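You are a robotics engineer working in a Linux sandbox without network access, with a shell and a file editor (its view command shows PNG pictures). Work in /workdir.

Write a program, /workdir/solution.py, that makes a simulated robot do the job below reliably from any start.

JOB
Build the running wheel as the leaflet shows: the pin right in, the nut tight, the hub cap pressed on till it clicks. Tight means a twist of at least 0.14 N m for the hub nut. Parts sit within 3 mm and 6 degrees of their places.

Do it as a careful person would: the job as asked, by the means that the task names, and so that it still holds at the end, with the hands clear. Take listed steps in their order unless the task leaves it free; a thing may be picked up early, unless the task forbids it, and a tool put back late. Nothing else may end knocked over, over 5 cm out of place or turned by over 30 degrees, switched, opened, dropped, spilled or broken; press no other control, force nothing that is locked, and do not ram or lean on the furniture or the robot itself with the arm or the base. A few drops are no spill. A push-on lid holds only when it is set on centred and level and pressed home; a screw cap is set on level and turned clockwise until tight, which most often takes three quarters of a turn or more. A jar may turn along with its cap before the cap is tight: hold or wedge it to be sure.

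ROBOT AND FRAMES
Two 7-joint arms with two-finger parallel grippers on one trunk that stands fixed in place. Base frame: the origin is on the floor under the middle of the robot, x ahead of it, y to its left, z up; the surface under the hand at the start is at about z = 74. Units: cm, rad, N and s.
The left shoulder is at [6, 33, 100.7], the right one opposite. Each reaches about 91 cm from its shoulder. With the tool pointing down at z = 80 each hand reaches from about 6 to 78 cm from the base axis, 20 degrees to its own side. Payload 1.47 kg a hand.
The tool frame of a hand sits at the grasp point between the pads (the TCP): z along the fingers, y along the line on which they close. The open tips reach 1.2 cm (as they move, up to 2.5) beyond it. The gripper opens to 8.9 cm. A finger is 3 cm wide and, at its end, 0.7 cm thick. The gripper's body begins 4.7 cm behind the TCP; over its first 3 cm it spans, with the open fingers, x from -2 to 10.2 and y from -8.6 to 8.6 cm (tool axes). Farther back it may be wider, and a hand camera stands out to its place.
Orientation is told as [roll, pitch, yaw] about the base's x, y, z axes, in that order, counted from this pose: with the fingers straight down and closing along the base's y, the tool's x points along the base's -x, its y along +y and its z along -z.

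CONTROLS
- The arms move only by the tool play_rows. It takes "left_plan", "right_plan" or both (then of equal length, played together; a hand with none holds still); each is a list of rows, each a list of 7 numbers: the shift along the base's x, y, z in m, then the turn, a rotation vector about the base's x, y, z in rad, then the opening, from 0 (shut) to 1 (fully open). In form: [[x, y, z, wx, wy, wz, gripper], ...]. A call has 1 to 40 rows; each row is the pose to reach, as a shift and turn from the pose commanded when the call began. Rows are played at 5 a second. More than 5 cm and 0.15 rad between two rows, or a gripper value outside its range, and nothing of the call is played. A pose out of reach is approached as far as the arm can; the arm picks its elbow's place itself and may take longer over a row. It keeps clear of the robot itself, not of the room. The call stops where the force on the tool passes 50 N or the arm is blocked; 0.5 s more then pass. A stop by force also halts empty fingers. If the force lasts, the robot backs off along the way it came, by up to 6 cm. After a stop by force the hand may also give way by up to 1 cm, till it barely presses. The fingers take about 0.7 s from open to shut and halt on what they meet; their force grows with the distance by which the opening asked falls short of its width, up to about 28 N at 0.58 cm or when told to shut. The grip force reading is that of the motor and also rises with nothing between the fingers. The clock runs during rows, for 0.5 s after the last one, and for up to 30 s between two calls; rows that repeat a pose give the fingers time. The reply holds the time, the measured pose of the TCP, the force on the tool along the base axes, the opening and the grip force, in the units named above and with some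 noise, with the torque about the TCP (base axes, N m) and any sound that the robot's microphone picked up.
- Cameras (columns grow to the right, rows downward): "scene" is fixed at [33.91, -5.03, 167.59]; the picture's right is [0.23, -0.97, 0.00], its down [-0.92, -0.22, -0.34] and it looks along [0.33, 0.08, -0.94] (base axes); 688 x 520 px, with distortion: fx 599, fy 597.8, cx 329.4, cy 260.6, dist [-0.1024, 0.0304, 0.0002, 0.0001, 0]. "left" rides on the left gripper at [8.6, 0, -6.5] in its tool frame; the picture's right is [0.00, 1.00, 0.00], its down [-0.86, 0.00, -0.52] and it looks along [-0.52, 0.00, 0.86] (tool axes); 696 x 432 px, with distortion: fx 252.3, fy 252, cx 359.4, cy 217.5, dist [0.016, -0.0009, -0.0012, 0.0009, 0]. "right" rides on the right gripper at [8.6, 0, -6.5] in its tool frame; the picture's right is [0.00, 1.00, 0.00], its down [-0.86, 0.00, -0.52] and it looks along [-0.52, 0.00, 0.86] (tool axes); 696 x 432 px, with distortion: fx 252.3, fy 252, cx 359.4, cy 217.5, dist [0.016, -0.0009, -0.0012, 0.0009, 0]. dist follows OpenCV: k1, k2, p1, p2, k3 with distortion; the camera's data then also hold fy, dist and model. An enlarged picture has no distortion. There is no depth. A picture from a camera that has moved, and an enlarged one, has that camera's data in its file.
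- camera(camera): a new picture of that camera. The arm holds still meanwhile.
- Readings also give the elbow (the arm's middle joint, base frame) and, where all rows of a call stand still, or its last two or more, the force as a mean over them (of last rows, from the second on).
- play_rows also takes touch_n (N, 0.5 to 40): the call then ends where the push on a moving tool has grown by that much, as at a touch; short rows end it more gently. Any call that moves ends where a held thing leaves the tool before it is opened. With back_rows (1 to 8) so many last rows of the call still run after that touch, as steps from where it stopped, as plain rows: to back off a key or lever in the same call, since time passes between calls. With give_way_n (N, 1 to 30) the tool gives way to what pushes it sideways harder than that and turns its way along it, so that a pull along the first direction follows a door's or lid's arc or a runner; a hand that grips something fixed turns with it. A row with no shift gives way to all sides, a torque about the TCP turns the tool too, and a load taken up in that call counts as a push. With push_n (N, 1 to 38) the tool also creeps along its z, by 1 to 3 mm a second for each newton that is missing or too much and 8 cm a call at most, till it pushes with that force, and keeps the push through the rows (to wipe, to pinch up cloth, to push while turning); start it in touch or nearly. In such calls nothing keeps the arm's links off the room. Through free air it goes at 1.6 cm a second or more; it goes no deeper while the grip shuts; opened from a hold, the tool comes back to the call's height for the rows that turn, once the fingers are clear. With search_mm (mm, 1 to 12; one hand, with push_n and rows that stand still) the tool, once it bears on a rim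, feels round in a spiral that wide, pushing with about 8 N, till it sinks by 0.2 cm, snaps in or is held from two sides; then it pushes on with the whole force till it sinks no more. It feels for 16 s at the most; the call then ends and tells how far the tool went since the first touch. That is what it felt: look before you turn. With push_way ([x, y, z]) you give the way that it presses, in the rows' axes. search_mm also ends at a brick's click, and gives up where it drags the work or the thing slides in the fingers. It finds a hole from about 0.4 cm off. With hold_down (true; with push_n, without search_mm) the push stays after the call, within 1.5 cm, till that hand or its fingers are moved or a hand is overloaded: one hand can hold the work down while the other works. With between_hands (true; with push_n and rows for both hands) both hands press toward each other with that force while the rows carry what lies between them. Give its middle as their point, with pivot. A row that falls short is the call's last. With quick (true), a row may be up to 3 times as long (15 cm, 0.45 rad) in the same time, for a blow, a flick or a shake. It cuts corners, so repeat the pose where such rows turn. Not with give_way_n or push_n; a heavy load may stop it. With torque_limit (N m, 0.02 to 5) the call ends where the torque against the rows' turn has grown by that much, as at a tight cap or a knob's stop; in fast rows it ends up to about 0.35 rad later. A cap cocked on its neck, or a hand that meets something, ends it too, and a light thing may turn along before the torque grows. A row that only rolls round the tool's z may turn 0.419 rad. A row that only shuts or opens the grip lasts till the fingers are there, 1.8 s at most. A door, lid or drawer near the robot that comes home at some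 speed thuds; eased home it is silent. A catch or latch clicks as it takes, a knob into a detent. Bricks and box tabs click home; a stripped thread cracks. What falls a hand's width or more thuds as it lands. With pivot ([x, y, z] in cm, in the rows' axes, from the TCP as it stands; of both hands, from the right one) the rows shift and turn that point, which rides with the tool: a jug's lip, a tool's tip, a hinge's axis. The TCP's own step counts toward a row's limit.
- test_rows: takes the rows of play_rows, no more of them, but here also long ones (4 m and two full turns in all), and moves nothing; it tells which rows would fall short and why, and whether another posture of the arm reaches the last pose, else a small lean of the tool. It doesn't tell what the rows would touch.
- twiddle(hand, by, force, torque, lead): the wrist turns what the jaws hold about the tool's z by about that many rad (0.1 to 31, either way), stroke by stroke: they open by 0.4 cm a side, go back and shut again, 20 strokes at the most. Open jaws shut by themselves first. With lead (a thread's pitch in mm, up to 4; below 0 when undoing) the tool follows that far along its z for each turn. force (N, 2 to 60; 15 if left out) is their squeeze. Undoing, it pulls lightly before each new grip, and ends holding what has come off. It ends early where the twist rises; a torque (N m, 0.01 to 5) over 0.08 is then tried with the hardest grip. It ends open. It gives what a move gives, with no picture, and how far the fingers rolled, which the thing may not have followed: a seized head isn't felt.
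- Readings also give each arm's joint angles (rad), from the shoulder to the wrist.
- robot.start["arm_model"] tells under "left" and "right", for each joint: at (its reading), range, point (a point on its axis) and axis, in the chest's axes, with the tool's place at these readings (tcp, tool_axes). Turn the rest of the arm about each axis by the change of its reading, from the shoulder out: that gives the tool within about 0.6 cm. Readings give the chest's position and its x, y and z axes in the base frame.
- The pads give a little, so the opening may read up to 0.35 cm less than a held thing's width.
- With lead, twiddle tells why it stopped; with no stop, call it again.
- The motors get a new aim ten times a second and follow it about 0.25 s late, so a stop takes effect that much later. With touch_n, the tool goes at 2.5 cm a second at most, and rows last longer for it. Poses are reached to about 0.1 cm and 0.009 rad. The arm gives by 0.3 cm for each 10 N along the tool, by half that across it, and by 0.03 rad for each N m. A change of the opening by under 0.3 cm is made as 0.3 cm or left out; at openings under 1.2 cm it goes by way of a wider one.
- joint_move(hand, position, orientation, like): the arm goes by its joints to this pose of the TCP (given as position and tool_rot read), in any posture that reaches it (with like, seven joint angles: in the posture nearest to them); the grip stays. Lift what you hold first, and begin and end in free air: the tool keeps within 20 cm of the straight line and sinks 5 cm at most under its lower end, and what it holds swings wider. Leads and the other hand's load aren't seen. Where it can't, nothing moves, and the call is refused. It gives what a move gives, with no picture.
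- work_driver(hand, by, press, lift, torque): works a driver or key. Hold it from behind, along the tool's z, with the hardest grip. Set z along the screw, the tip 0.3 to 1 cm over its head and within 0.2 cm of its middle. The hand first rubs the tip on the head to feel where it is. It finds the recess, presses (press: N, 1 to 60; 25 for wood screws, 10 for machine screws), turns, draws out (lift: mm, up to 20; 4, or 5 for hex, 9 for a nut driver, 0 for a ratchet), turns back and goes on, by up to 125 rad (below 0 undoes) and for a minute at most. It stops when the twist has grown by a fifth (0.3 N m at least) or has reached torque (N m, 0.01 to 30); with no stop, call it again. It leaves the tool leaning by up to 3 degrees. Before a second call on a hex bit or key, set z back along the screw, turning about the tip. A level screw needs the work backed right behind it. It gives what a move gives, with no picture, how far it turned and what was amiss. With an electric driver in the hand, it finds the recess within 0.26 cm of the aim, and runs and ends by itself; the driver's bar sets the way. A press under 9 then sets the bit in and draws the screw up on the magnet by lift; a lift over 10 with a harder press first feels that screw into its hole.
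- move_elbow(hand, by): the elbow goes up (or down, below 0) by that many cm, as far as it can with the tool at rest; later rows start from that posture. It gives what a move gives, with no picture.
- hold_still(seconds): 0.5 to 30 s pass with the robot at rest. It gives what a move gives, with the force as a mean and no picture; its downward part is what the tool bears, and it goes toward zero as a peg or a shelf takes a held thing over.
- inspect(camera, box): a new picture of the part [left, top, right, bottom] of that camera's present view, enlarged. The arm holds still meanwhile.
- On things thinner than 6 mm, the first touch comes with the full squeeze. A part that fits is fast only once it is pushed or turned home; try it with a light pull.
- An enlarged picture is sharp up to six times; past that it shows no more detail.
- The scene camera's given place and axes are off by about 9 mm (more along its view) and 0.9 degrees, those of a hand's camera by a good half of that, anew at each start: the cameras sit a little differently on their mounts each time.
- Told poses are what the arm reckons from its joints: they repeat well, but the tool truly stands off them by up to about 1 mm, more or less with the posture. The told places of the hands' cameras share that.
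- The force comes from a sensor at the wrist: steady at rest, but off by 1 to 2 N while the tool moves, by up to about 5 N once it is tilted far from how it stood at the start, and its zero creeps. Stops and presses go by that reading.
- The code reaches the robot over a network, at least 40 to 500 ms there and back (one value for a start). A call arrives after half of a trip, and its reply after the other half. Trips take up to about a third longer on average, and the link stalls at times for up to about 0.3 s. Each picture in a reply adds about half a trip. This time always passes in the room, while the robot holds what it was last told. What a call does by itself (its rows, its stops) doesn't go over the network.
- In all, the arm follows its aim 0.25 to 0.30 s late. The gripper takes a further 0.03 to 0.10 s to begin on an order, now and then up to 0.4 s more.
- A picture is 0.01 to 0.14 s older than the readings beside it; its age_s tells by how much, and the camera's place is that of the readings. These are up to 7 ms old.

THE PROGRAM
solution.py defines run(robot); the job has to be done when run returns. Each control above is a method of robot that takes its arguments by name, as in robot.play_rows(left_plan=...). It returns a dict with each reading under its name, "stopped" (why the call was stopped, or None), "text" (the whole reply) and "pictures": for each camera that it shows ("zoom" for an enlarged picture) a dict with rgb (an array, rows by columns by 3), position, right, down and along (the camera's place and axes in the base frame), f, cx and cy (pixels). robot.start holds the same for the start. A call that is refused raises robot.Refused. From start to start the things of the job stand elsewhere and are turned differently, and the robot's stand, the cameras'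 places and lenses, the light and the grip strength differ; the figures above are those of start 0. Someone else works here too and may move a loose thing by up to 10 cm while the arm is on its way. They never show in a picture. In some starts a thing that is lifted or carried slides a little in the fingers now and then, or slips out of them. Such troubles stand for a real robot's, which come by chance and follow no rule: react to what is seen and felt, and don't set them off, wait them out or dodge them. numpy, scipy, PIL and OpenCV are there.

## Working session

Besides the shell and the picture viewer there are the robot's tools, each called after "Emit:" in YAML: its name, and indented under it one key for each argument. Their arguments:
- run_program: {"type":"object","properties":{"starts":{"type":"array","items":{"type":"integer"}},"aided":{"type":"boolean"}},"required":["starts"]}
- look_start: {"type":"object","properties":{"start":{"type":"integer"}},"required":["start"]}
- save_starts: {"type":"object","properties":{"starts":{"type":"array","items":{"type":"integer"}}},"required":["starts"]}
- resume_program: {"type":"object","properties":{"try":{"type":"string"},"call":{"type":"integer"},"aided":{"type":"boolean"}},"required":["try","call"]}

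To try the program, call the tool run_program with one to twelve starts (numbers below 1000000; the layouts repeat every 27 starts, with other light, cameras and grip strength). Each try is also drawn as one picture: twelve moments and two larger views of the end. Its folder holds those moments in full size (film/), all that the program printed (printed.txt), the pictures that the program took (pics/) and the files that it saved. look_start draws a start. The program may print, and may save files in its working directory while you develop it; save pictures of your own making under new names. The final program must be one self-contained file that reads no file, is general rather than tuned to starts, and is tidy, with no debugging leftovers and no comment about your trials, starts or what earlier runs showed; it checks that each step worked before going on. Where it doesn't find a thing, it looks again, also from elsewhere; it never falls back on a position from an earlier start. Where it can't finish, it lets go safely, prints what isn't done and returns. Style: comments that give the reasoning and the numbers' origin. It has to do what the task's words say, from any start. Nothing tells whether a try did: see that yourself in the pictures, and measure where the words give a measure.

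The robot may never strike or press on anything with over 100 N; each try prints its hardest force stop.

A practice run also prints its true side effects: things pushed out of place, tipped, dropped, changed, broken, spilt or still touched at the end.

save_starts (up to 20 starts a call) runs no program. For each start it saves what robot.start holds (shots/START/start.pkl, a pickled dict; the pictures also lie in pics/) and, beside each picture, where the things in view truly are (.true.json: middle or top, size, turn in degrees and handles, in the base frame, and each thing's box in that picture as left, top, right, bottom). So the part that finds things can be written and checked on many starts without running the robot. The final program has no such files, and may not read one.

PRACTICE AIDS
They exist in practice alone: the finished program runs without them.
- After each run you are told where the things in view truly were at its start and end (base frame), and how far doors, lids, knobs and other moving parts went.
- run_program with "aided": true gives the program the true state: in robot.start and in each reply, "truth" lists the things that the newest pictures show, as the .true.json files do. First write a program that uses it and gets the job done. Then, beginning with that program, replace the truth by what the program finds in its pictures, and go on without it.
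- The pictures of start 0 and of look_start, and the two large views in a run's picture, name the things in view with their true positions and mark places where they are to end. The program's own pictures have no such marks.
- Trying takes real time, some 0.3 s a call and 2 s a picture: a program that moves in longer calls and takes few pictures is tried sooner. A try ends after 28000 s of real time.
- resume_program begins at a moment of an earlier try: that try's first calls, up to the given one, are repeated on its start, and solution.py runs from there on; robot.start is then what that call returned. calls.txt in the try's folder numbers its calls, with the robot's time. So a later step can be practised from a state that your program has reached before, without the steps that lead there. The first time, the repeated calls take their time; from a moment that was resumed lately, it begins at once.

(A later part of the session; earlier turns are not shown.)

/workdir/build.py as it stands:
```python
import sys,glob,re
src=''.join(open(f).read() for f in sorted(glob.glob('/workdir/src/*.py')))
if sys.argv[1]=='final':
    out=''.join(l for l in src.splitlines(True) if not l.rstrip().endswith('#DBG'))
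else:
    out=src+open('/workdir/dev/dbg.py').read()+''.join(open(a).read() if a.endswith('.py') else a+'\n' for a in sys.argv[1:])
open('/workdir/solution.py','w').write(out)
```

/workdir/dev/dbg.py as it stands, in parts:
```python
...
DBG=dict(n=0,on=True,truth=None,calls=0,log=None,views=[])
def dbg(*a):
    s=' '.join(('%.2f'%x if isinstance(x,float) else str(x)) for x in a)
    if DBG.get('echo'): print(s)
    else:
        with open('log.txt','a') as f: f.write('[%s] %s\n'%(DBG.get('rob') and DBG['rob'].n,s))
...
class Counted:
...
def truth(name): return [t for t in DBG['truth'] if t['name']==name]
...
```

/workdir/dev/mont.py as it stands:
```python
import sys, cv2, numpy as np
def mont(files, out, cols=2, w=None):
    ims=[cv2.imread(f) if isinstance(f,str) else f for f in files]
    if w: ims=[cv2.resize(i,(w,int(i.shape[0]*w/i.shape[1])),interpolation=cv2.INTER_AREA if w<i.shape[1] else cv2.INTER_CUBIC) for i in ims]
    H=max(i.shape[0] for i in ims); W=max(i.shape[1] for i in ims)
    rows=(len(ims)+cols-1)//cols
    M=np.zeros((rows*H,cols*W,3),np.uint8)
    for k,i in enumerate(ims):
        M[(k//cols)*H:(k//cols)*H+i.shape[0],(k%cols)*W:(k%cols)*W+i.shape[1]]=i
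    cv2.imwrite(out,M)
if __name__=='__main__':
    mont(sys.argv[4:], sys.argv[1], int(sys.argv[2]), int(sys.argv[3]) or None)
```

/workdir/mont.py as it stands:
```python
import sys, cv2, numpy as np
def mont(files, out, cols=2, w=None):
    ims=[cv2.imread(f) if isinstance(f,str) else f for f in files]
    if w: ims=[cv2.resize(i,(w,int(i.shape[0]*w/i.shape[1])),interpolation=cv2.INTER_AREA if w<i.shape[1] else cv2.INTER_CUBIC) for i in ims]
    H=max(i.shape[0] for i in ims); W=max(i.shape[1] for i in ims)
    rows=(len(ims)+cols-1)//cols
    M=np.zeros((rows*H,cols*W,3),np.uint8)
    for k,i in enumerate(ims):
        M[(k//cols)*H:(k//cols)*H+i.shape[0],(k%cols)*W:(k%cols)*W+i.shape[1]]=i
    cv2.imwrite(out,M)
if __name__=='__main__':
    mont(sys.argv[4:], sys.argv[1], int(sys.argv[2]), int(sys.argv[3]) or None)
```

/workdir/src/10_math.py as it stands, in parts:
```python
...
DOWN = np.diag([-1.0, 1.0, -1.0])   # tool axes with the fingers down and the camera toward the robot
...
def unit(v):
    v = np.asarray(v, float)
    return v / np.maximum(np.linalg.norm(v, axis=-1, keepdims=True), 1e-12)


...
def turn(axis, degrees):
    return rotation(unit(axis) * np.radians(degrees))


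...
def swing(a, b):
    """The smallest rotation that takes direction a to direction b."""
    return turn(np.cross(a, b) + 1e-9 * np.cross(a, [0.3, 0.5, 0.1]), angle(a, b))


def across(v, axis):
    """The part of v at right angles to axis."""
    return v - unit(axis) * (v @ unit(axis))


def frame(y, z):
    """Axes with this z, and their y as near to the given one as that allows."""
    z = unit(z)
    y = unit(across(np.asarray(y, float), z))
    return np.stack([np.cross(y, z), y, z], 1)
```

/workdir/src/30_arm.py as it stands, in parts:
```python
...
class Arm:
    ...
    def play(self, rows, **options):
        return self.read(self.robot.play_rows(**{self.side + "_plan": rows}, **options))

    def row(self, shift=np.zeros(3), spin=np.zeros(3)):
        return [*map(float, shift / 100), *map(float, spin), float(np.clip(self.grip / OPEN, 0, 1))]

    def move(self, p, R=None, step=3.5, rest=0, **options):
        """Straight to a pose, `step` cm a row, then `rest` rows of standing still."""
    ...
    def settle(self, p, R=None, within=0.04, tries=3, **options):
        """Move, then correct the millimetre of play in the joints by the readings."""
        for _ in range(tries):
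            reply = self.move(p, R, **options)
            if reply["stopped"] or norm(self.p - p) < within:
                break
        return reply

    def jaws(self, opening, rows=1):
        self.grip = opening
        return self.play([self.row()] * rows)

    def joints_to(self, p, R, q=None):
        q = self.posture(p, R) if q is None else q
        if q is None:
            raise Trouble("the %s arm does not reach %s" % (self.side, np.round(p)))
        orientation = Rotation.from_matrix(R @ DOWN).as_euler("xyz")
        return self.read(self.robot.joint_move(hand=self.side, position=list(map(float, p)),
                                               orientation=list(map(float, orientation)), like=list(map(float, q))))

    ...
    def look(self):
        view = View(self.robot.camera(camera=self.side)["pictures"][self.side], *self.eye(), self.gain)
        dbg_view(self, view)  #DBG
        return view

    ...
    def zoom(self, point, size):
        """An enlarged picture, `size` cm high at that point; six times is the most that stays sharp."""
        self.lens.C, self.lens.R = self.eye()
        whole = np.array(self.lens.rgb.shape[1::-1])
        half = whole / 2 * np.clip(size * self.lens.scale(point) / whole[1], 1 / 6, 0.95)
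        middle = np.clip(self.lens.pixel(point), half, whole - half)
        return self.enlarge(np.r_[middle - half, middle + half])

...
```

View /workdir/v/a.png

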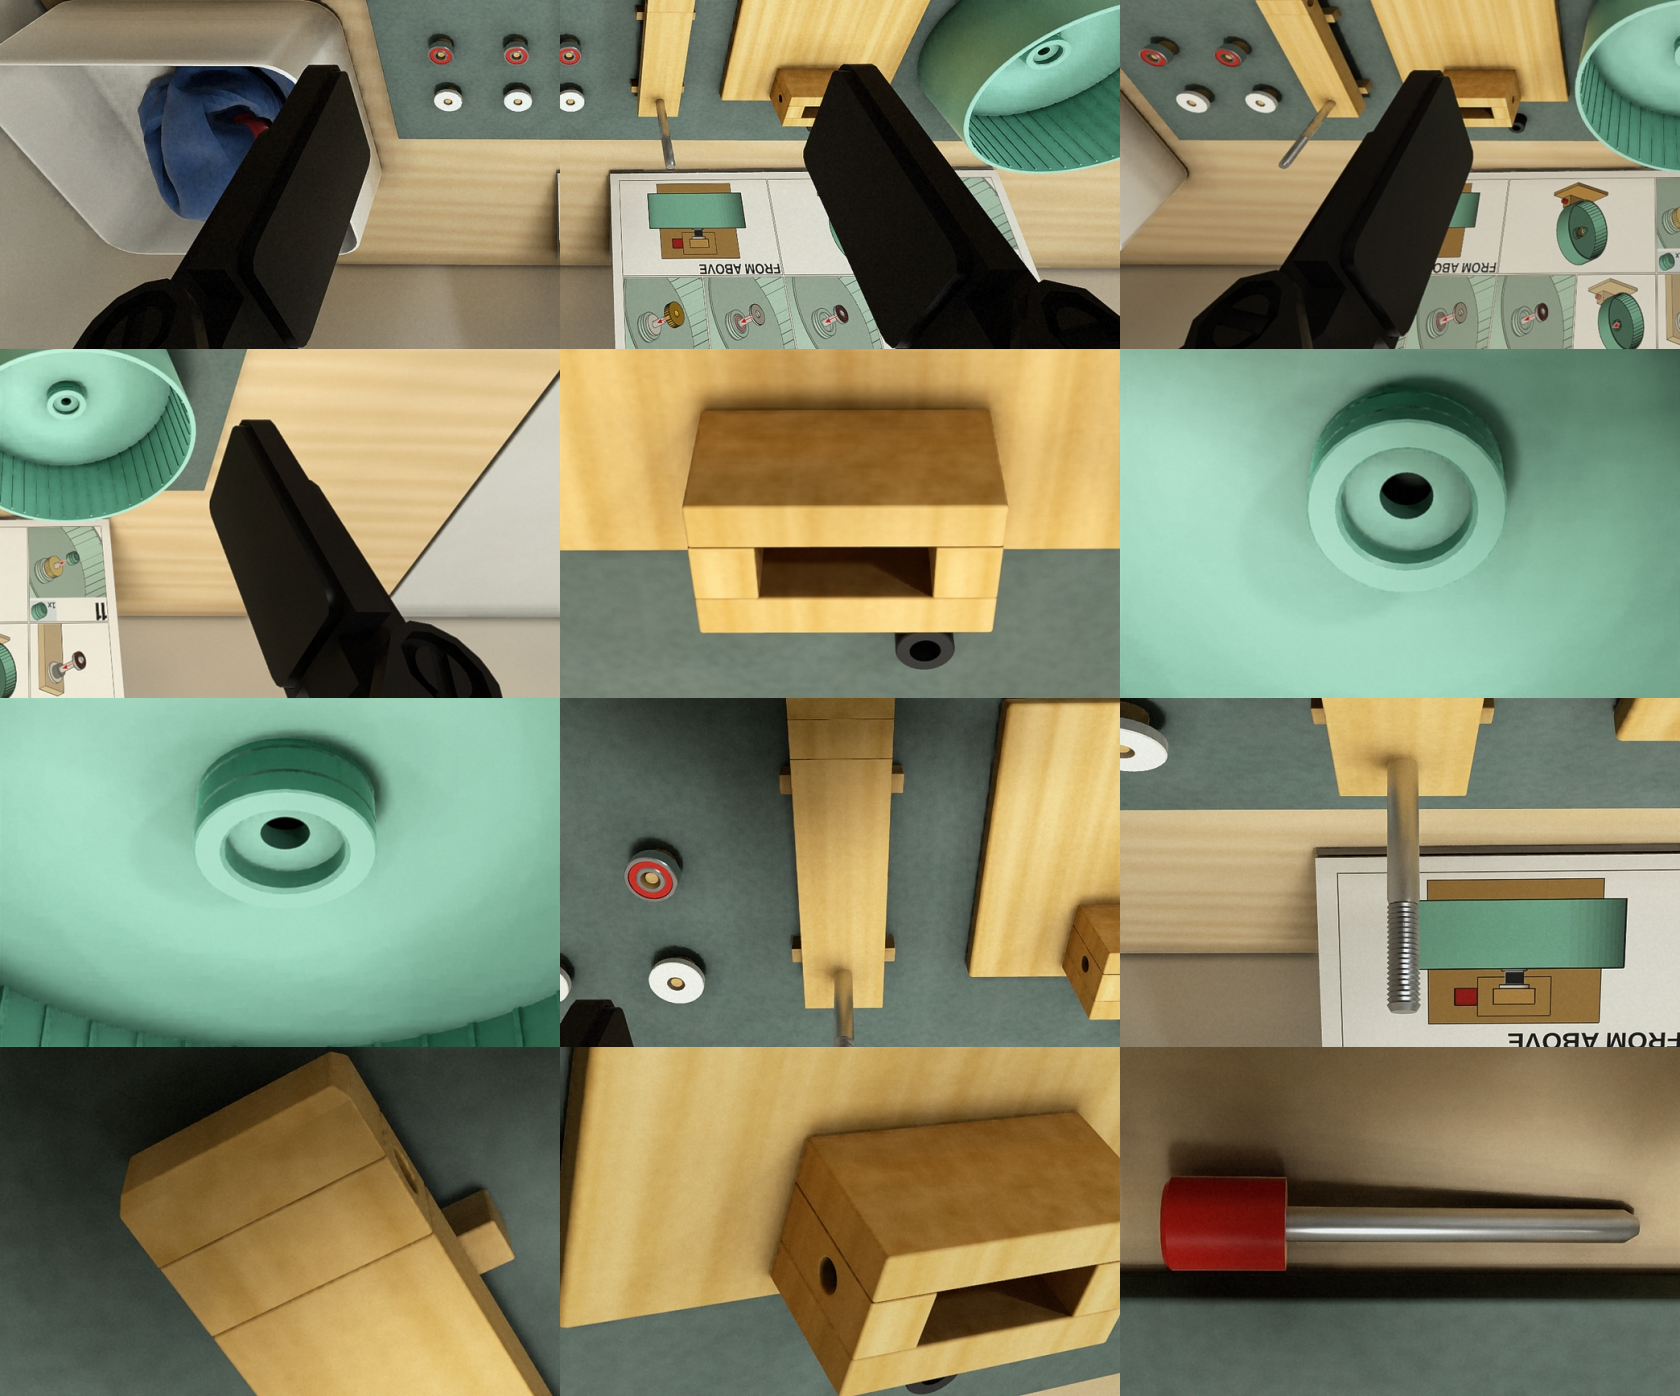

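```bash
cd /workdir
cat > dev/e2.py <<'E'
FAR=turn(Z,180)@DOWN
def tr(robot,*names):
    r=robot.camera(camera='scene'); DBG['truth']=r['truth']
    for t in r['truth']:
        if any(n in t['name'] for n in names): dbg('   T',t['name'],t.get('centre'),t.get('yaw'),t.get('tilt'),t.get('foot_top_z'))
def run(robot):
    robot=Counted(robot); R=Arm(robot,'right'); L=Arm(robot,'left')
    B=np.array(truth('running wheel work board')[0]['centre'])*[1,1,0]
    R.joints_to([45,-10,100],DOWN); L.joints_to([45,35,105],DOWN)
    lean=10; Rp=turn(Y,-lean)@FAR
    tip=B+[-6.6+9.4,-13.5,76.45]; p=tip-2.45*Rp[:,2]
    R.grip=6; R.joints_to(p+[0,0,10],Rp); R.jaws(6)
    R.settle(p,Rp,step=2); R.jaws(0,2)
    foot=R.R.T@(B+[-6.6,-13.5,76.6]-R.p); Rin=R.R.T@turn(Y,90)
    R.move(R.p+[0,0,12]); tr(robot,'upright','foot')
    Rl=Rin.T; goal=B+[5,0,79.3]-Rl@foot
    R.joints_to(goal+[-5,-5,10],Rl); R.move(goal+[0,0,3],Rl); R.settle(goal+[0,0,.6],Rl); R.look(); tr(robot,'upright','foot')
    for k in range(4):
        R.move(goal+[0,0,-.85*(k+1)],Rl,step=.3,rest=2,touch_n=10)
    tr(robot,'upright','foot')
    R.jaws(6,2); R.move(R.p+[-10,0,3]); tr(robot,'upright','foot'); R.look()
    top=B+[5.2,0,90.8]
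    L.joints_to(top+[-5,5,10],FAR); L.jaws(6); L.move(top+[0,0,5],FAR); L.look(); L.settle(top,FAR); L.jaws(0,2); tr(robot,'upright','foot')
    L.move(L.p-[0,0,3],step=.3,rest=2,touch_n=20); tr(robot,'upright','foot'); R.look()
E
python3 build.py dev/e2.py
```

```text
(no output)
```

Emit:
run_program:
  starts: [0]
  aided: true

```text
start 0: the program crashed; ended at 2 s after 1 calls; force stops 0; side effects: none; picture: runs/010_start0/film.png
truly, at the start (base frame, cm): wheel upright middle [63.7, -4.2, 79.8], turned -90.0 degrees; locking pin middle [47.1, -11.9, 74.6], turned -93.0 degrees; nylon washer middle [70.5, -12.2, 75.9], turned -90.0 degrees; nylon washer middle [70.5, -18.7, 75.9], turned -90.0 degrees; axle spacer middle [73.9, 11.4, 75.5], turned -72.0 degrees; ball bearing middle [64.5, -12.2, 76.0], turned -90.0 degrees; ball bearing middle [64.5, -18.7, 76.0], turned -90.0 degrees; wheel drum middle [64.1, 28.3, 78.0], turned -91.0 degrees; hub nut middle [57.0, -24.4, 75.6], turned -70.0 degrees; hub cap middle [48.8, -19.9, 75.7], turned 75.0 degrees; blue t-shirt middle [73.3, -38.7, 77.5], its own corners (two of the hem, then the upper outer ends) [[65.5, -39.4, 74.5], [72.7, -38.4, 74.5], [78.3, -48.8, 74.5], [67.9, -31.1, 74.5]], the middle of its top edge [81.8, -41.1, 74.9], 20% lying open; laundry basket middle [73.0, -40.0, 78.0], turned -90.0 degrees; wheel foot middle [64.0, 9.3, 77.1], turned -90.0 degrees; running wheel work board middle [63.0, 9.3, 75.1], turned -90.0 degrees
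truly, at the end (base frame, cm): wheel upright middle [63.7, -4.2, 79.8], turned -90.0 degrees; locking pin middle [47.1, -11.9, 74.6], turned -93.0 degrees; nylon washer middle [70.5, -12.2, 75.9], turned -90.0 degrees; nylon washer middle [70.5, -18.7, 75.9], turned -90.0 degrees; axle spacer middle [73.9, 11.4, 75.5], turned -72.0 degrees; ball bearing middle [64.5, -12.2, 76.0], turned -90.0 degrees; ball bearing middle [64.5, -18.7, 76.0], turned -90.0 degrees; wheel drum middle [64.1, 28.3, 78.0], turned -91.0 degrees; hub nut middle [57.0, -24.4, 75.6], turned -70.0 degrees; hub cap middle [48.8, -19.9, 75.7], turned 75.0 degrees; running wheel work board middle [63.0, 9.3, 75.1], turned -90.0 degrees; wheel foot middle [64.0, 9.3, 77.1], turned -90.0 degrees
Traceback (most recent call last):
  File "solution.py", line 432, in run
    R.joints_to([45,-10,100],DOWN); L.joints_to([45,35,105],DOWN)
                                    ~~~~~~~~~~~^^^^^^^^^^^^^^^^^^
  File "solution.py", line 326, in joints_to
    raise Trouble("the %s arm does not reach %s" % (self.side, np.round(p)))
<run_path>.Trouble: the left arm does not reach [ 45  35 105]
```

```bash
cd /workdir && sed -i 's/L.joints_to(\[45,35,105\],DOWN)/L.joints_to([45,25,100],DOWN); L.joints_to([45,38,105],FAR)/' dev/e2.py && python3 build.py dev/e2.py && cat > show.sh <<'E'
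#!/bin/bash
# show.sh run-dir-prefix : moves and log interleaved
d=$(ls -d /workdir/runs/$1* | tail -1); cat $d/moves.txt $d/log.txt 2>/dev/null | sort -s -t']' -k1.2,1n | cut -c1-${2:-260}
E
chmod +x show.sh
```

```text
(no output)
```

Emit:
run_program:
  starts: [0]
  aided: true

```text
start 0: the program ran to its end; ended at 53 s after 36 calls; force stops 0; side effects: runner upright is still touched; picture: runs/011_start0/film.png
truly, at the start (base frame, cm): wheel upright middle [63.7, -4.2, 79.8], turned -90.0 degrees; locking pin middle [47.1, -11.9, 74.6], turned -93.0 degrees; nylon washer middle [70.5, -12.2, 75.9], turned -90.0 degrees; nylon washer middle [70.5, -18.7, 75.9], turned -90.0 degrees; axle spacer middle [73.9, 11.4, 75.5], turned -72.0 degrees; ball bearing middle [64.5, -12.2, 76.0], turned -90.0 degrees; ball bearing middle [64.5, -18.7, 76.0], turned -90.0 degrees; wheel drum middle [64.1, 28.3, 78.0], turned -91.0 degrees; hub nut middle [57.0, -24.4, 75.6], turned -70.0 degrees; hub cap middle [48.8, -19.9, 75.7], turned 75.0 degrees; blue t-shirt middle [73.3, -38.7, 77.5], its own corners (two of the hem, then the upper outer ends) [[65.5, -39.4, 74.5], [72.7, -38.4, 74.5], [78.3, -48.8, 74.5], [67.9, -31.1, 74.5]], the middle of its top edge [81.8, -41.1, 74.9], 20% lying open; laundry basket middle [73.0, -40.0, 78.0], turned -90.0 degrees; wheel foot middle [64.0, 9.3, 77.1], turned -90.0 degrees; running wheel work board middle [63.0, 9.3, 75.1], turned -90.0 degrees
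truly, at the end (base frame, cm): wheel upright middle [65.0, 9.3, 83.2], turned -90.0 degrees; locking pin middle [47.1, -11.9, 74.6], turned -93.0 degrees; nylon washer middle [70.5, -12.2, 75.9], turned -90.0 degrees; nylon washer middle [70.5, -18.7, 75.9], turned -90.0 degrees; axle spacer middle [73.9, 11.4, 75.5], turned -72.0 degrees; ball bearing middle [64.5, -12.2, 76.0], turned -90.0 degrees; ball bearing middle [64.5, -18.7, 76.0], turned -90.0 degrees; wheel drum middle [64.1, 28.3, 78.0], turned -91.0 degrees; hub nut middle [57.0, -24.4, 75.6], turned -70.0 degrees; hub cap middle [48.8, -19.9, 75.7], turned 75.0 degrees; wheel foot middle [64.1, 9.3, 77.1], turned -90.0 degrees; running wheel work board middle [63.0, 9.3, 75.1], turned -90.0 degrees; leaflet middle [92.7, 13.1, 87.3], turned -89.0 degrees
```

```bash
cd /workdir && ./show.sh 011
```

```text
[0] 0.0 r p[ 51.62 -29.62  99.75] z[ 0.  0. -1.] y[0. 1. 0.] op 8.88 F[0. 0. 0.] T[0. 0. 0.] q[ 1.47 -0.26 -1.29  2.01 -0.27  1.21 -2.86] el[10.39, -39.5, 129.42] 
[0] 0.0 l p[ 42.59  18.05 105.41] z[ 0.  0. -1.] y[-0.  1.  0.] op 8.88 F[0. 0. 0.] T[0. 0. 0.] q[ 0.63 -0.29 -0.21  2.08 -0.06  1.34 -2.7 ] el[3.8, 36.01, 130.21] 
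[1] 2.3 r p[ 45.01 -10.04  99.99] z[ 0.  0. -1.] y[0. 1. 0.] op 8.88 F[-0.1 -0.3  0. ] T[ 0.04 -0.02  0.  ] q[ 0.55 -0.08 -0.02  2.03 -0.    1.19 -2.6 ] el[8.59, -31.5, 130.29] 
[2] 3.8 l p[ 45.01  24.99 100.  ] z[ 0. -0. -1.] y[-0.  1. -0.] op 8.88 F[-0.1  0.4 -0.1] T[-0.05 -0.03 -0.01] q[ 0.22 -0.26 -0.02  2.21 -0.    1.19 -2.94] el[3.71, 33.59, 130.39] 
[3] 7.8 l p[ 45.03  38.02 104.96] z[ 0. -0. -1.] y[ 0. -1.  0.] op 8.88 F[ 0.3  0.3 -0.1] T[-0.04  0.03 -0.01] q[-0.13 -0.29 -0.    2.1   0.    1.33 -0.13] el[2.6, 32.6, 130.3] 
[4] 12.3 r p[65.42 -4.19 88.85] z[ 0.17 -0.   -0.98] y[-0. -1.  0.] op 8.88 F[-0.3 -0.1  0.2] T[ 0.   -0.05 -0.01] q[ 0.49  0.61 -0.02  1.47 -0.09  0.91  0.53] el[24.61, -23.2, 121.8] 
[5] 13.6 r p[65.41 -4.19 88.84] z[ 0.17 -0.   -0.98] y[-0. -1.  0.] op 6.00 F[-0.25 -0.08  0.16] T[ 0.01 -0.05  0.  ] q[ 0.49  0.61 -0.02  1.47 -0.09  0.91  0.53] el[24.61, -23.2, 121.8] 
[6] 15.3 r p[65.39 -4.19 78.89] z[ 0.17  0.   -0.99] y[-0. -1. -0.] op 6.00 F[-0.2  0.  -0.1] T[ 0.   -0.03 -0.02] q[ 0.48  0.74 -0.02  1.54 -0.1   0.7   0.54] el[27.11, -22.1, 118.69] 
[7] 16.9 r p[65.36 -4.2  78.87] z[ 0.17  0.   -0.99] y[-0. -1. -0.] op 3.60 F[-0.14 -0.2  -0.02] T[ 0.04 -0.06  0.  ] q[ 0.48  0.74 -0.02  1.54 -0.1   0.7   0.54] el[27.0, -22.1, 118.69] 
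[8] 18.6 r p[65.32 -4.2  90.99] z[ 0.17  0.01 -0.99] y[-0.   -1.   -0.01] op 3.60 F[ 0.  -0.4 -0.4] T[ 0.06 -0.02  0.  ] q[ 0.48  0.58 -0.01  1.45 -0.08  0.96  0.52] el[24.19, -23.6, 122.31] 
[9]    T wheel upright [63.7, -4.2, 91.9] -90.00 0 [88.0, 95.8]
[9]    T wheel foot [64.0, 9.3, 77.1] -90.00 0 [74.9, 79.3]
[10] 22.8 r p[60.71  4.3  98.21] z[0.99 0.01 0.17] y[ 0.01 -1.   -0.  ] op 3.60 F[-0.7  0.1 -0.8] T[-0.04 -0.01 -0.03] q[ 0.84  0.49  0.01  2.03 -2.28  1.33  2.68] el[18.21, -19.2, 124.1] 
[11] 24.3 r p[65.75  9.3  91.26] z[0.99 0.01 0.17] y[ 0.01 -1.   -0.  ] op 3.60 F[-1.   0.1 -0.7] T[-0.04  0.02 -0.05] q[ 0.83  0.83  0.03  1.68 -2.29  1.32  2.66] el[22.91, -14.48, 116.7] 
[12] 25.4 r p[65.68  9.3  88.91] z[0.99 0.01 0.17] y[ 0.01 -1.   -0.  ] op 3.60 F[-0.6  0.  -0.7] T[-0.04  0.   -0.04] q[ 0.83  0.88  0.03  1.66 -2.3   1.35  2.69] el[23.49, -13.8, 115.31] 
[13] 26.3 r p[65.78  9.28 88.86] z[0.99 0.01 0.17] y[ 0.01 -1.   -0.  ] op 3.60 F[-0.5  0.2 -0.2] T[-0.04  0.07 -0.06] q[ 0.83  0.89  0.02  1.66 -2.3   1.35  2.69] el[23.5, -13.82, 115.19] 
[14] 27.2 r p[65.77  9.28 88.87] z[0.99 0.01 0.17] y[ 0.01 -1.   -0.  ] op 3.60 F[-0.8  0.3 -0.4] T[-0.04  0.05 -0.07] q[ 0.83  0.89  0.02  1.66 -2.3   1.35  2.69] el[23.5, -13.82, 115.19] 
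[16]    T wheel upright [64.9, 9.3, 86.6] -90.00 90 [79.3, 94.0]
[16]    T wheel foot [64.0, 9.3, 77.1] -90.00 0 [74.9, 79.3]
[17] 30.1 r p[65.67  9.33 87.39] z[0.99 0.01 0.17] y[ 0.01 -1.   -0.  ] op 3.60 F[-0.71 -0.09 -0.32] T[-0.04  0.04 -0.04] q[ 0.83  0.92  0.03  1.64 -2.3   1.36  2.7 ] el[23.79, -13.4, 114.3] 
[18] 31.8 r p[65.76  9.34 86.53] z[0.99 0.01 0.17] y[ 0.01 -1.   -0.  ] op 3.60 F[-1.53 -0.05 -0.6 ] T[-0.04  0.13 -0.05] q[ 0.83  0.94  0.03  1.63 -2.3   1.36  2.7 ] el[24.0, -13.2, 113.69] 
[19] 33.5 r p[65.7   9.31 85.77] z[ 0.98 -0.    0.17] y[-0. -1.  0.] op 3.60 F[-0.65  0.64 -0.6 ] T[0.01 0.05 0.  ] q[ 0.83  0.96  0.03  1.61 -2.3   1.38  2.71] el[24.11, -12.92, 113.0] 
[20] 35.5 r p[65.75  9.3  85.39] z[0.98 0.   0.18] y[ 0. -1.  0.] op 3.60 F[-4.22 -1.81  7.64] T[-0.11  0.24 -0.15] q[ 0.83  0.98  0.02  1.61 -2.3   1.38  2.71] el[24.2, -12.81, 112.7] 
[21]    T wheel upright [64.8, 9.3, 83.2] -90.00 90 [75.9, 90.5]
[21]    T wheel foot [64.1, 9.3, 77.1] -90.00 0 [74.9, 79.3]
[22] 37.6 r p[65.75  9.29 85.39] z[0.98 0.   0.18] y[ 0. -1. -0.] op 6.00 F[-0.61  0.13  0.6 ] T[-0.04  0.06 -0.05] q[ 0.83  0.98  0.02  1.61 -2.3   1.38  2.71] el[24.2, -12.8, 112.8] 
[23] 39.1 r p[55.72  9.22 87.83] z[0.99 0.   0.17] y[ 0. -1.  0.] op 6.00 F[-0.7 -0.1  0.2] T[-0.05  0.02 -0.02] q[ 0.94  0.77  0.09  1.92 -2.19  1.54  2.73] el[20.01, -13.2, 118.0] 
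[24]    T wheel upright [64.9, 9.3, 83.2] -90.00 90 [75.9, 90.5]
[24]    T wheel foot [64.1, 9.3, 77.1] -90.00 0 [74.9, 79.3]
[26] 41.6 l p[ 63.22  14.27 100.79] z[-0.  0. -1.] y[ 0. -1. -0.] op 8.88 F[0.2 0.2 0.4] T[-0.04  0.01  0.  ] q[ 0.3   0.45  0.02  1.32 -0.01  1.37  0.32] el[22.73, 27.69, 124.7] 
[27] 42.7 l p[ 63.21  14.26 100.76] z[-0.  0. -1.] y[ 0. -1. -0.] op 6.00 F[-0.14  0.22  0.29] T[-0.02 -0.03 -0.01] q[ 0.3   0.45  0.02  1.32 -0.01  1.37  0.32] el[22.7, 27.71, 124.79] 
[28] 44.8 l p[68.19  9.37 95.98] z[-0.  0. -1.] y[ 0. -1. -0.] op 6.00 F[0.1 0.6 0.2] T[-0.08  0.01 -0.01] q[ 0.35  0.76  0.03  0.97 -0.02  1.42  0.37] el[28.4, 24.7, 118.41] 
[30] 47.0 l p[68.2   9.28 90.64] z[ 0.   -0.01 -1.  ] y[-0.   -1.    0.01] op 6.00 F[-0.3  0.5  0. ] T[-0.06 -0.04 -0.01] q[ 0.34  0.76  0.03  1.13 -0.02  1.25  0.37] el[28.42, 24.8, 118.39] 
[31] 48.0 l p[68.19  9.27 90.82] z[ 0.  0. -1.] y[-0. -1. -0.] op 6.00 F[-0.3  0.   0.1] T[ 0.   -0.05  0.01] q[ 0.35  0.76  0.03  1.11 -0.02  1.27  0.38] el[28.5, 24.73, 118.3] 
[32] 49.7 l p[68.2   9.27 90.84] z[ 0.  0. -1.] y[-0. -1. -0.] op 3.60 F[0.15 0.09 0.18] T[0.   0.01 0.  ] q[ 0.35  0.76  0.03  1.11 -0.02  1.27  0.38] el[28.5, 24.73, 118.3] 
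[33]    T wheel upright [64.9, 9.3, 83.2] -90.00 90 [75.9, 90.5]
[33]    T wheel foot [64.1, 9.3, 77.1] -90.00 0 [74.9, 79.3]
[34] 52.2 l p[68.33  9.24 90.81] z[ 0.01 -0.   -1.  ] y[-0. -1.  0.] op 3.60 F[-0.9  0.8  0.8] T[-0.04 -0.06  0.  ] q[ 0.35  0.75  0.03  1.13 -0.02  1.25  0.38] el[28.41, 24.68, 118.48] stopped in row 7 (left hand): the force on the tool changed by as much as 
[35]    T wheel upright [65.0, 9.3, 83.2] -90.00 89 [75.9, 90.6]
[35]    T wheel foot [64.1, 9.3, 77.1] -90.00 0 [74.9, 79.3]
```

```bash
cd /workdir && grep -E '^\[(20|34)\]' runs/011_start0/moves.txt | cut -c200-; ls runs/011_start0/pics runs/011_start0/film; rm -f v/a.png; python3 mont.py v/a.png 2 696 runs/011_start0/pics/*[1-9]*_right.png runs/011_start0/pics/0[1-9]*_left.png
```

```text
w 7 (left hand): the force on the tool changed by as much as was asked; the commanded pose now lies on the row's line, as far along as the tool got
runs/011_start0/film:
00_0s.png
01_8s.png
02_14s.png
03_19s.png
04_24s.png
05_28s.png
06_34s.png
07_36s.png
08_39s.png
09_50s.png
10_52s.png
11_53s.png

runs/011_start0/pics:
000_left.json
000_left.png
000_right.json
000_right.png
000_scene.json
000_scene.png
012_scene.json
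012_scene.png
019_right.json
019_right.png
020_scene.json
020_scene.png
026_scene.json
026_scene.png
029_scene.json
029_scene.png
030_right.json
030_right.png
035_left.json
035_left.png
039_scene.json
039_scene.png
041_scene.json
041_scene.png
042_right.json
042_right.png
```

View /workdir/v/a.png

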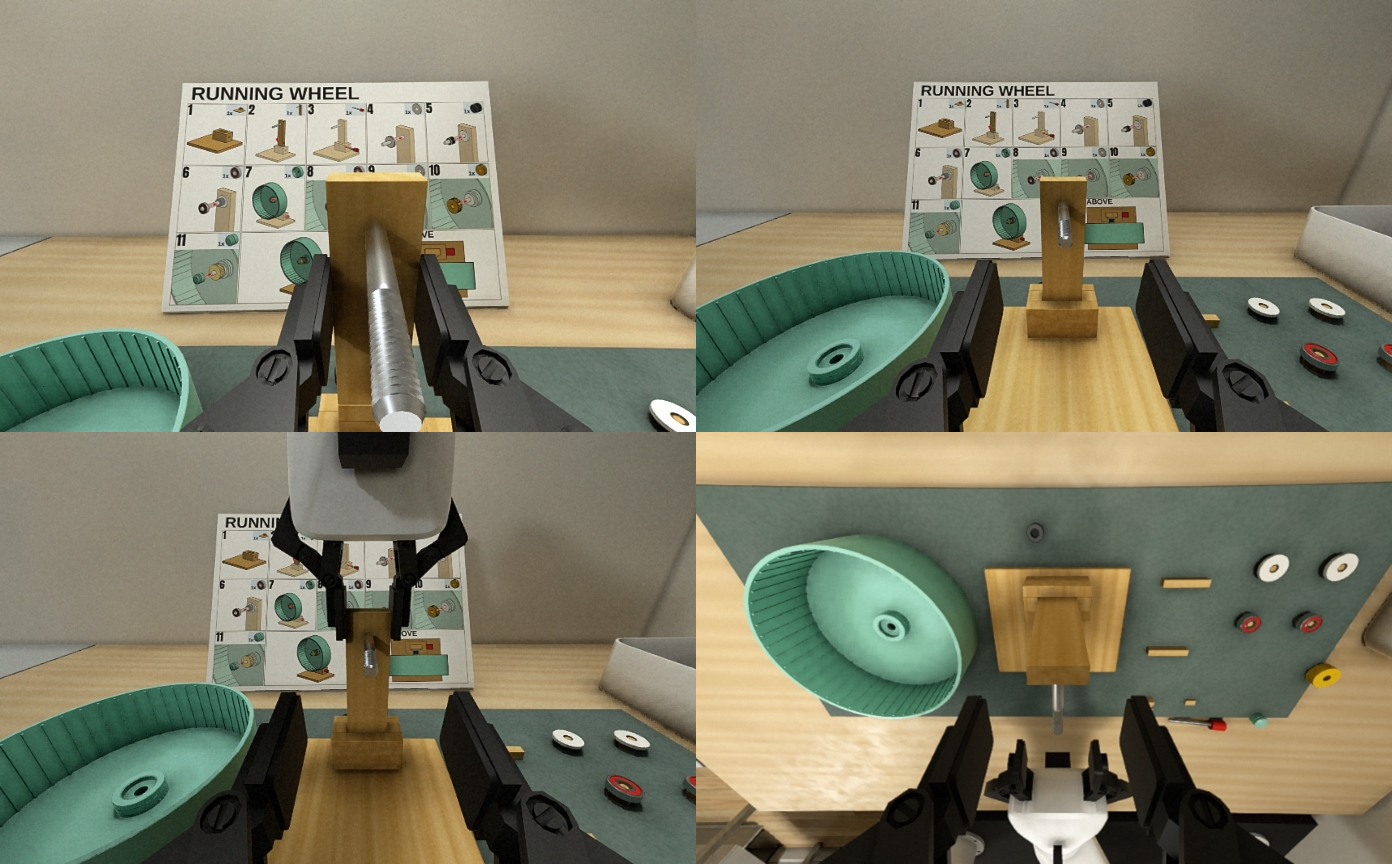

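View /workdir/runs/011_start0/film.png

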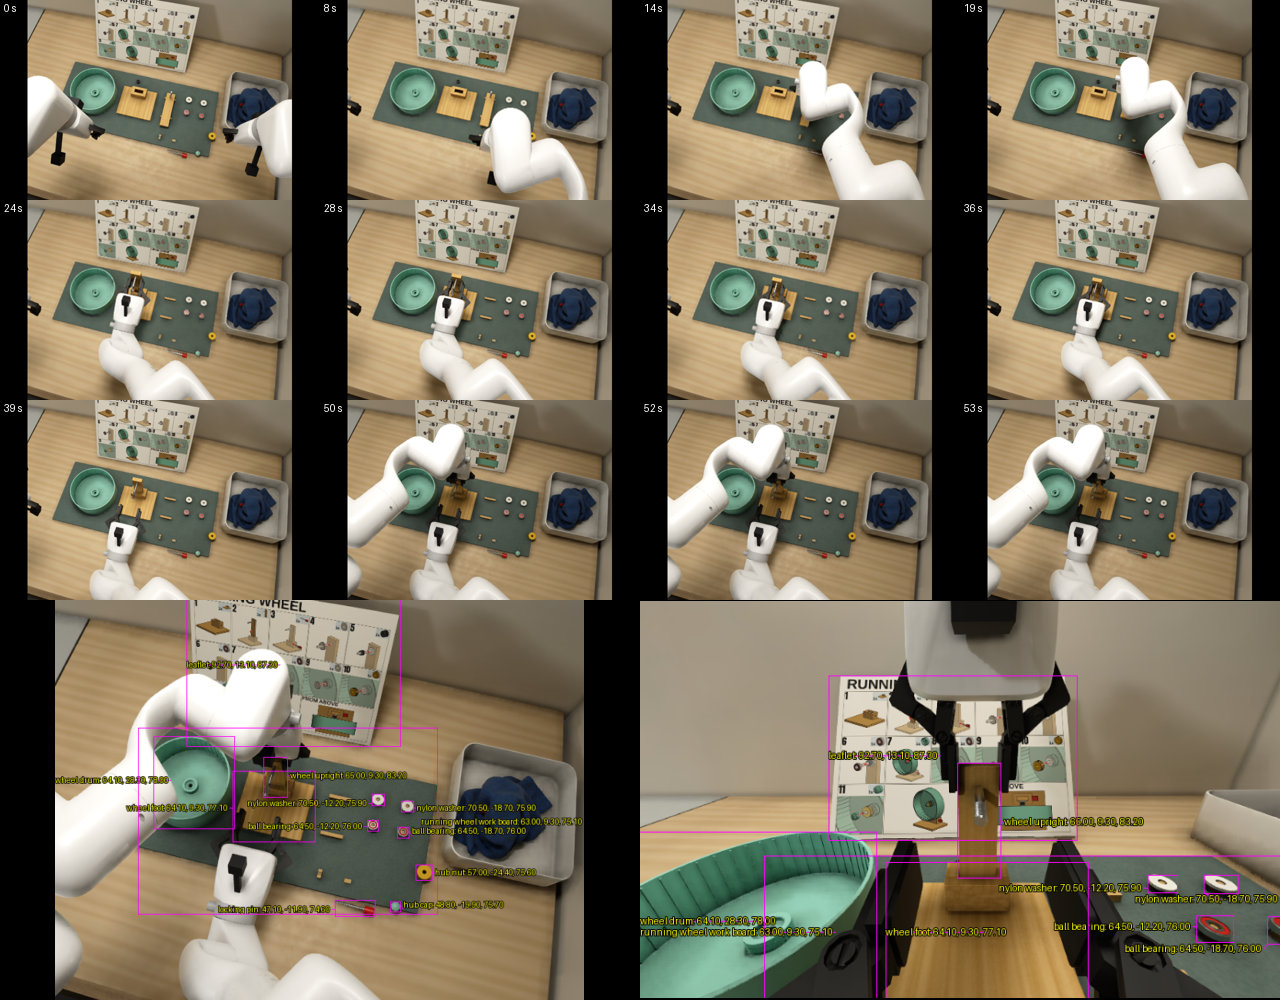

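```bash
cd /workdir && cat > dev/ex.py <<'E'
FAR=turn(Z,180)@DOWN
LEVEL=turn(Y,-90)@FAR
def tr(robot,*names):
    r=robot.camera(camera='scene'); DBG['truth']=r['truth']
    for t in r['truth']:
        if any(n in t['name'] for n in names): dbg('   T',t['name'],t.get('centre'),t.get('yaw'),t.get('tilt'),t.get('foot_top_z'))
def setup(robot,n):
    S=pickle.load(open('/workdir/shots/0/start.pkl','rb'))
    if 'arm_model' not in robot.start: robot.start['arm_model']=S['arm_model']
    robot.start['pictures']=S['pictures']
    robot=Counted(robot,n); return robot,Arm(robot,'right'),Arm(robot,'left')
B=np.array([63,9.3,0])
E
cat > dev/e3.py <<'E'
def run(robot):
    print(list(robot.start.keys()))
    robot,R,L=setup(robot,36)
    L.play([L.row()]*10,push_n=20,hold_down=True)
    R.move(R.p+[-5,-10,6])
    R.joints_to([47,-12,92],DOWN); R.jaws(4)
    tr(robot,'pin'); R.zoom(np.array([47.1,-11.9,74.6]),12)
E
python3 build.py dev/ex.py dev/e3.py; tail -8 runs/011_start0/calls.txt
```

```text
29 45.0 s camera
30 47.0 s play_rows
31 48.0 s play_rows
32 49.7 s play_rows
33 50.0 s camera
34 52.2 s play_rows
35 52.5 s camera
36 52.8 s camera
```

```bash
cd /workdir && cat > dev/e3.py <<'E'
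def run(robot):
    robot,R,L=setup(robot,36)
    L.play([L.row()]*10,push_n=20,hold_down=True)
    R.move(R.p+[-5,-10,6])
    Rd=turn(Z,-3)@turn(Z,-90)@DOWN   # camera on +y side
    Rd=turn(Z,-3-270)@DOWN
    R.joints_to([47,-12,88],Rd); R.jaws(1.3)
    R.settle([47.08,-12.3,74.15+2.5],Rd,step=2); R.jaws(0,2); R.move(R.p+[0,0,6]); tr(robot,'pin')
    Rd=turn(Z,-270)@DOWN
    R.move([43,-12,82],Rd); R.settle([43,-12,74.2+2.5],Rd,step=1); R.jaws(3,2); R.move(R.p+[0,0,8]); tr(robot,'pin')
    t=truth('locking pin')[0]; a=np.radians(t['yaw']); u=np.array([np.cos(a),np.sin(a),0]); u=unit(u+[0,0,np.tan(np.radians(t['tilt']))])
    head=np.array(t['centre'])+3.1*u; head[2]=74.85
    side=unit(np.cross(Z,u)); Rp=frame(side,turn(side,-0)@(-Z*np.cos(.5)-unit(across(u,Z))*np.sin(.5)))
    if Rp[:,0]@u<0: Rp=Rp@turn(Z,180)
    def lowest(Rt): return min((Rt@[sx*1.3,0,2.52])[2] for sx in (-1,1))
    p=head-1.7*Rp[:,2]+0.6*u; p[2]=74.12-lowest(Rp)
    R.move(p-5*Rp[:,2],Rp); R.jaws(3.2); R.settle(p,Rp,step=1); R.look(); R.jaws(0,2)
    hin=R.R.T@(head-R.p); uin=R.R.T@u; dbg('in hand',hin,uin)
    R.move(R.p+[0,0,10]); tr(robot,'pin'); R.look()
    Ri=swing(R.R@uin,-Y)@R.R; hole=B+[5.1,-3.2,77.7]
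    at=lambda d: hole-Y*(7.2-d)-Ri@hin
    R.move(at(-1)+[0,0,6],Ri); R.settle(at(-.5),Ri); R.zoom(hole,5);  tr(robot,'pin','foot')
E
python3 build.py dev/ex.py dev/e3.py
```

```text
(no output)
```

Emit:
resume_program:
  try: "011_start0"
  call: 36
  aided: true

```text
start 0: the program ran to its end; ended at 95 s after 32 calls; force stops 0; side effects: runner upright is still touched; runner pin is still touched; picture: runs/012_start0/film.png
truly, at the start (base frame, cm): wheel upright middle [63.7, -4.2, 79.8], turned -90.0 degrees; locking pin middle [47.1, -11.9, 74.6], turned -93.0 degrees; nylon washer middle [70.5, -12.2, 75.9], turned -90.0 degrees; nylon washer middle [70.5, -18.7, 75.9], turned -90.0 degrees; axle spacer middle [73.9, 11.4, 75.5], turned -72.0 degrees; ball bearing middle [64.5, -12.2, 76.0], turned -90.0 degrees; ball bearing middle [64.5, -18.7, 76.0], turned -90.0 degrees; wheel drum middle [64.1, 28.3, 78.0], turned -91.0 degrees; hub nut middle [57.0, -24.4, 75.6], turned -70.0 degrees; hub cap middle [48.8, -19.9, 75.7], turned 75.0 degrees; blue t-shirt middle [73.3, -38.7, 77.5], its own corners (two of the hem, then the upper outer ends) [[65.5, -39.4, 74.5], [72.7, -38.4, 74.5], [78.3, -48.8, 74.5], [67.9, -31.1, 74.5]], the middle of its top edge [81.8, -41.1, 74.9], 20% lying open; laundry basket middle [73.0, -40.0, 78.0], turned -90.0 degrees; wheel foot middle [64.0, 9.3, 77.1], turned -90.0 degrees; running wheel work board middle [63.0, 9.3, 75.1], turned -90.0 degrees
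truly, at the end (base frame, cm): wheel upright middle [65.1, 9.2, 83.2], turned -90.0 degrees; locking pin middle [68.1, 1.3, 78.4], turned -91.0 degrees; nylon washer middle [70.5, -12.2, 75.9], turned -90.0 degrees; nylon washer middle [70.5, -18.7, 75.9], turned -90.0 degrees; axle spacer middle [73.9, 11.4, 75.5], turned -72.0 degrees; ball bearing middle [64.5, -12.2, 76.0], turned -90.0 degrees; ball bearing middle [64.5, -18.7, 76.0], turned -90.0 degrees; wheel drum middle [64.1, 28.3, 78.0], turned -91.0 degrees; hub nut middle [57.0, -24.4, 75.6], turned -70.0 degrees; hub cap middle [48.8, -19.9, 75.7], turned 75.0 degrees; wheel foot middle [64.3, 9.2, 77.1], turned -90.0 degrees; running wheel work board middle [63.0, 9.3, 75.1], turned -90.0 degrees; leaflet middle [92.7, 13.1, 87.3], turned -89.0 degrees; blue t-shirt middle [73.3, -38.7, 77.5], its own corners (two of the hem, then the upper outer ends) [[65.5, -39.4, 74.5], [72.7, -38.4, 74.5], [78.3, -48.8, 74.5], [67.9, -31.1, 74.5]], the middle of its top edge [81.8, -41.1, 74.9], 20% lying open; laundry basket middle [73.0, -40.0, 78.0], turned -90.0 degrees
```

```bash
cd /workdir && sed -i "s/cut -c1-\${2:-260}/sed -E 's\/ q\\\\[[^]]*\\\\] el\\\\[[^]]*\\\\]\/\/; s\/ +\/ \/g' | cut -c1-\${2:-300}/" show.sh && cat show.sh && ./show.sh 012; rm -f v/a.png; python3 mont.py v/a.png 2 696 $(ls runs/012*/pics/*_{right,zoom}.png | tail -3)
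```

```text
#!/bin/bash
# show.sh run-dir-prefix : moves and log interleaved
d=$(ls -d /workdir/runs/$1* | tail -1); cat $d/moves.txt $d/log.txt 2>/dev/null | sort -s -t']' -k1.2,1n | sed -E 's/ q\[[^]]*\] el\[[^]]*\]//; s/ +/ /g' | cut -c1-${2:-300}
[36] 52.8 r p[55.73 9.26 87.8 ] z[0.99 0. 0.17] y[ 0. -1. 0.] op 6.00 F[-0.5 0. -0.1] T[-0.04 -0.05 -0.02] taken
[36] 52.8 l p[68.33 9.24 90.8 ] z[ 0.01 0. -1. ] y[ 0. -1. 0.] op 3.60 F[-0.5 0.4 0.4] T[-0.04 -0.06 0. ] taken
[37] 55.7 l p[68.42 9.2 85.82] z[ 0.01 0. -1. ] y[-0. -1. -0.] op 3.65 F[-0.39 0.49 2.62] T[-0.01 0. 0. ] 
[38] 58.0 r p[50.74 -0.67 93.74] z[0.99 0. 0.17] y[ 0. -1. 0.] op 6.00 F[-0.6 0.1 0.1] T[-0.04 0. -0.03] 
[39] 62.1 r p[ 46.97 -12. 88.02] z[-0. -0. -1.] y[-1. 0.05 0. ] op 6.00 F[ 0. -0.2 0. ] T[ 0.02 0.01 -0.01] 
[40] 63.5 r p[ 47.02 -12.03 87.95] z[-0. -0. -1.] y[-1. 0.05 0. ] op 1.32 F[ 0.08 -0.07 0.05] T[-0.01 0.01 0. ] 
[41] 65.4 r p[ 47.04 -12.26 76.69] z[-0. -0. -1.] y[-1. 0.05 0. ] op 1.32 F[-0.2 0.2 0.4] T[-0.04 0.02 0. ] 
[42] 66.3 r p[ 47.02 -12.24 76.65] z[ 0.01 0. -1. ] y[-1. 0.06 -0.01] op 1.32 F[-1.7 0.9 -0.3] T[0. 0.03 0.04] 
[43] 67.3 r p[ 47.13 -12.36 76.65] z[-0. 0. -1.] y[-1. 0.06 0. ] op 1.32 F[-1.7 1.7 -0.4] T[-0.01 0.04 0.04] 
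[44] 68.6 r p[ 47.13 -12.37 76.69] z[-0. 0. -1.] y[-1. 0.05 0. ] op 0.60 F[-0.32 0.41 0.18] T[-0.06 -0.02 0.01] 
[45] 69.8 r p[ 47.11 -12.36 82.68] z[-0. 0. -1.] y[-1. 0.05 0. ] op 0.60 F[-0.3 0.1 0.1] T[-0.01 -0.06 0. ] 
[46] T locking pin [47.2, -11.8, 80.6] -93.00 7 [79.4, 81.8]
[47] 71.3 r p[ 43.02 -12. 81.98] z[-0. 0. -1.] y[-1. -0. 0.] op 0.60 F[-0.1 0.2 0. ] T[-0.02 -0.01 0. ] 
[48] 73.2 r p[ 42.97 -12.02 76.68] z[ 0. 0. -1.] y[-1. -0. -0.] op 0.60 F[-0.1 -0.6 1. ] T[-0.03 -0.01 -0.01] 
[49] 74.2 r p[ 43.05 -11.94 76.7 ] z[-0. -0. -1.] y[-1. 0.01 0. ] op 0.60 F[-0.2 0. 0.4] T[ 0. -0.01 0. ] 
[50] 75.1 r p[ 43.05 -12.07 76.72] z[-0. -0. -1.] y[-1. -0. 0.] op 0.60 F[-0.2 -0.1 -0.1] T[ 0.02 -0.03 0. ] 
[51] 76.8 r p[ 42.99 -12.08 76.68] z[ 0. 0. -1.] y[-1. -0. -0.] op 3.00 F[-0.3 -0.13 0.16] T[ 0.01 -0.05 0. ] 
[52] 78.2 r p[ 42.97 -12.09 84.68] z[ 0. 0. -1.] y[-1. -0. -0.] op 3.00 F[-0.3 0. -0.2] T[ 0. -0.04 -0.01] 
[53] T locking pin [42.8, -11.6, 74.6] -91.00 17 [73.3, 75.9]
[54] 80.1 r p[ 42.69 -18.3 81.35] z[ 0.01 0.48 -0.88] y[-1. 0.02 -0. ] op 3.00 F[-0.4 -0.1 -0.1] T[ 0.01 -0.03 -0.03] 
[55] 81.5 r p[ 42.66 -18.3 81.36] z[ 0.01 0.48 -0.88] y[-1. 0.02 -0. ] op 3.27 F[-0.1 -0.15 0.28] T[-0.04 -0.02 -0.01] 
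[56] 83.3 r p[ 42.71 -15.99 76.94] z[ 0. 0.48 -0.88] y[-1. 0.01 0. ] op 3.27 F[ 0. -0.2 0.2] T[ 0. -0.01 0. ] 
[57] 84.2 r p[ 42.77 -15.92 76.99] z[ 0.01 0.48 -0.87] y[-1. 0.02 0. ] op 3.27 F[-0.4 -0.2 0. ] T[ 0.01 -0.04 -0.02] 
[58] 85.1 r p[ 42.7 -15.91 76.99] z[ 0.01 0.48 -0.88] y[-1. 0.02 -0. ] op 3.27 F[-0.3 0. 0.1] T[-0.03 -0.03 -0.02] 
[60] 87.0 r p[ 42.67 -15.93 76.94] z[ 0.01 0.48 -0.88] y[-1. 0.02 -0. ] op 1.60 F[-0.6 -0.24 1.04] T[ 0.02 -0.02 -0.02] 
[60] in hand [-0.21 -0.05 2.49] [ 0.7 -0. -0.71]
[61] 88.5 r p[ 42.75 -15.98 86.93] z[ 0.01 0.48 -0.88] y[-1. 0.02 0. ] op 1.60 F[-0.3 -0.2 -0.1] T[ 0. -0.03 -0.02] 
[62] T locking pin [42.8, -11.6, 84.6] -92.00 18 [83.3, 86.0]
[64] 91.7 r p[68.05 -4. 85.37] z[-0. 0.71 -0.7 ] y[-1. -0. -0.] op 1.60 F[-0.4 -0.4 0.1] T[-0.02 -0.03 -0.04] 
[65] 93.0 r p[68.01 -3.55 79.22] z[-0. 0.71 -0.7 ] y[-1. 0. 0.01] op 1.60 F[-0.3 0.1 -0.2] T[-0.05 -0.02 -0.03] 
[66] 94.0 r p[68.08 -3.52 79.32] z[-0. 0.71 -0.7 ] y[-1. 0. 0.01] op 1.60 F[-0.2 -0.4 0.1] T[-0.02 -0.02 -0.02] 
[68] T locking pin [68.1, 1.3, 78.4] -91.00 21 [76.6, 80.2]
[68] T wheel foot [64.3, 9.2, 77.1] -90.00 0 [74.9, 79.3]
```

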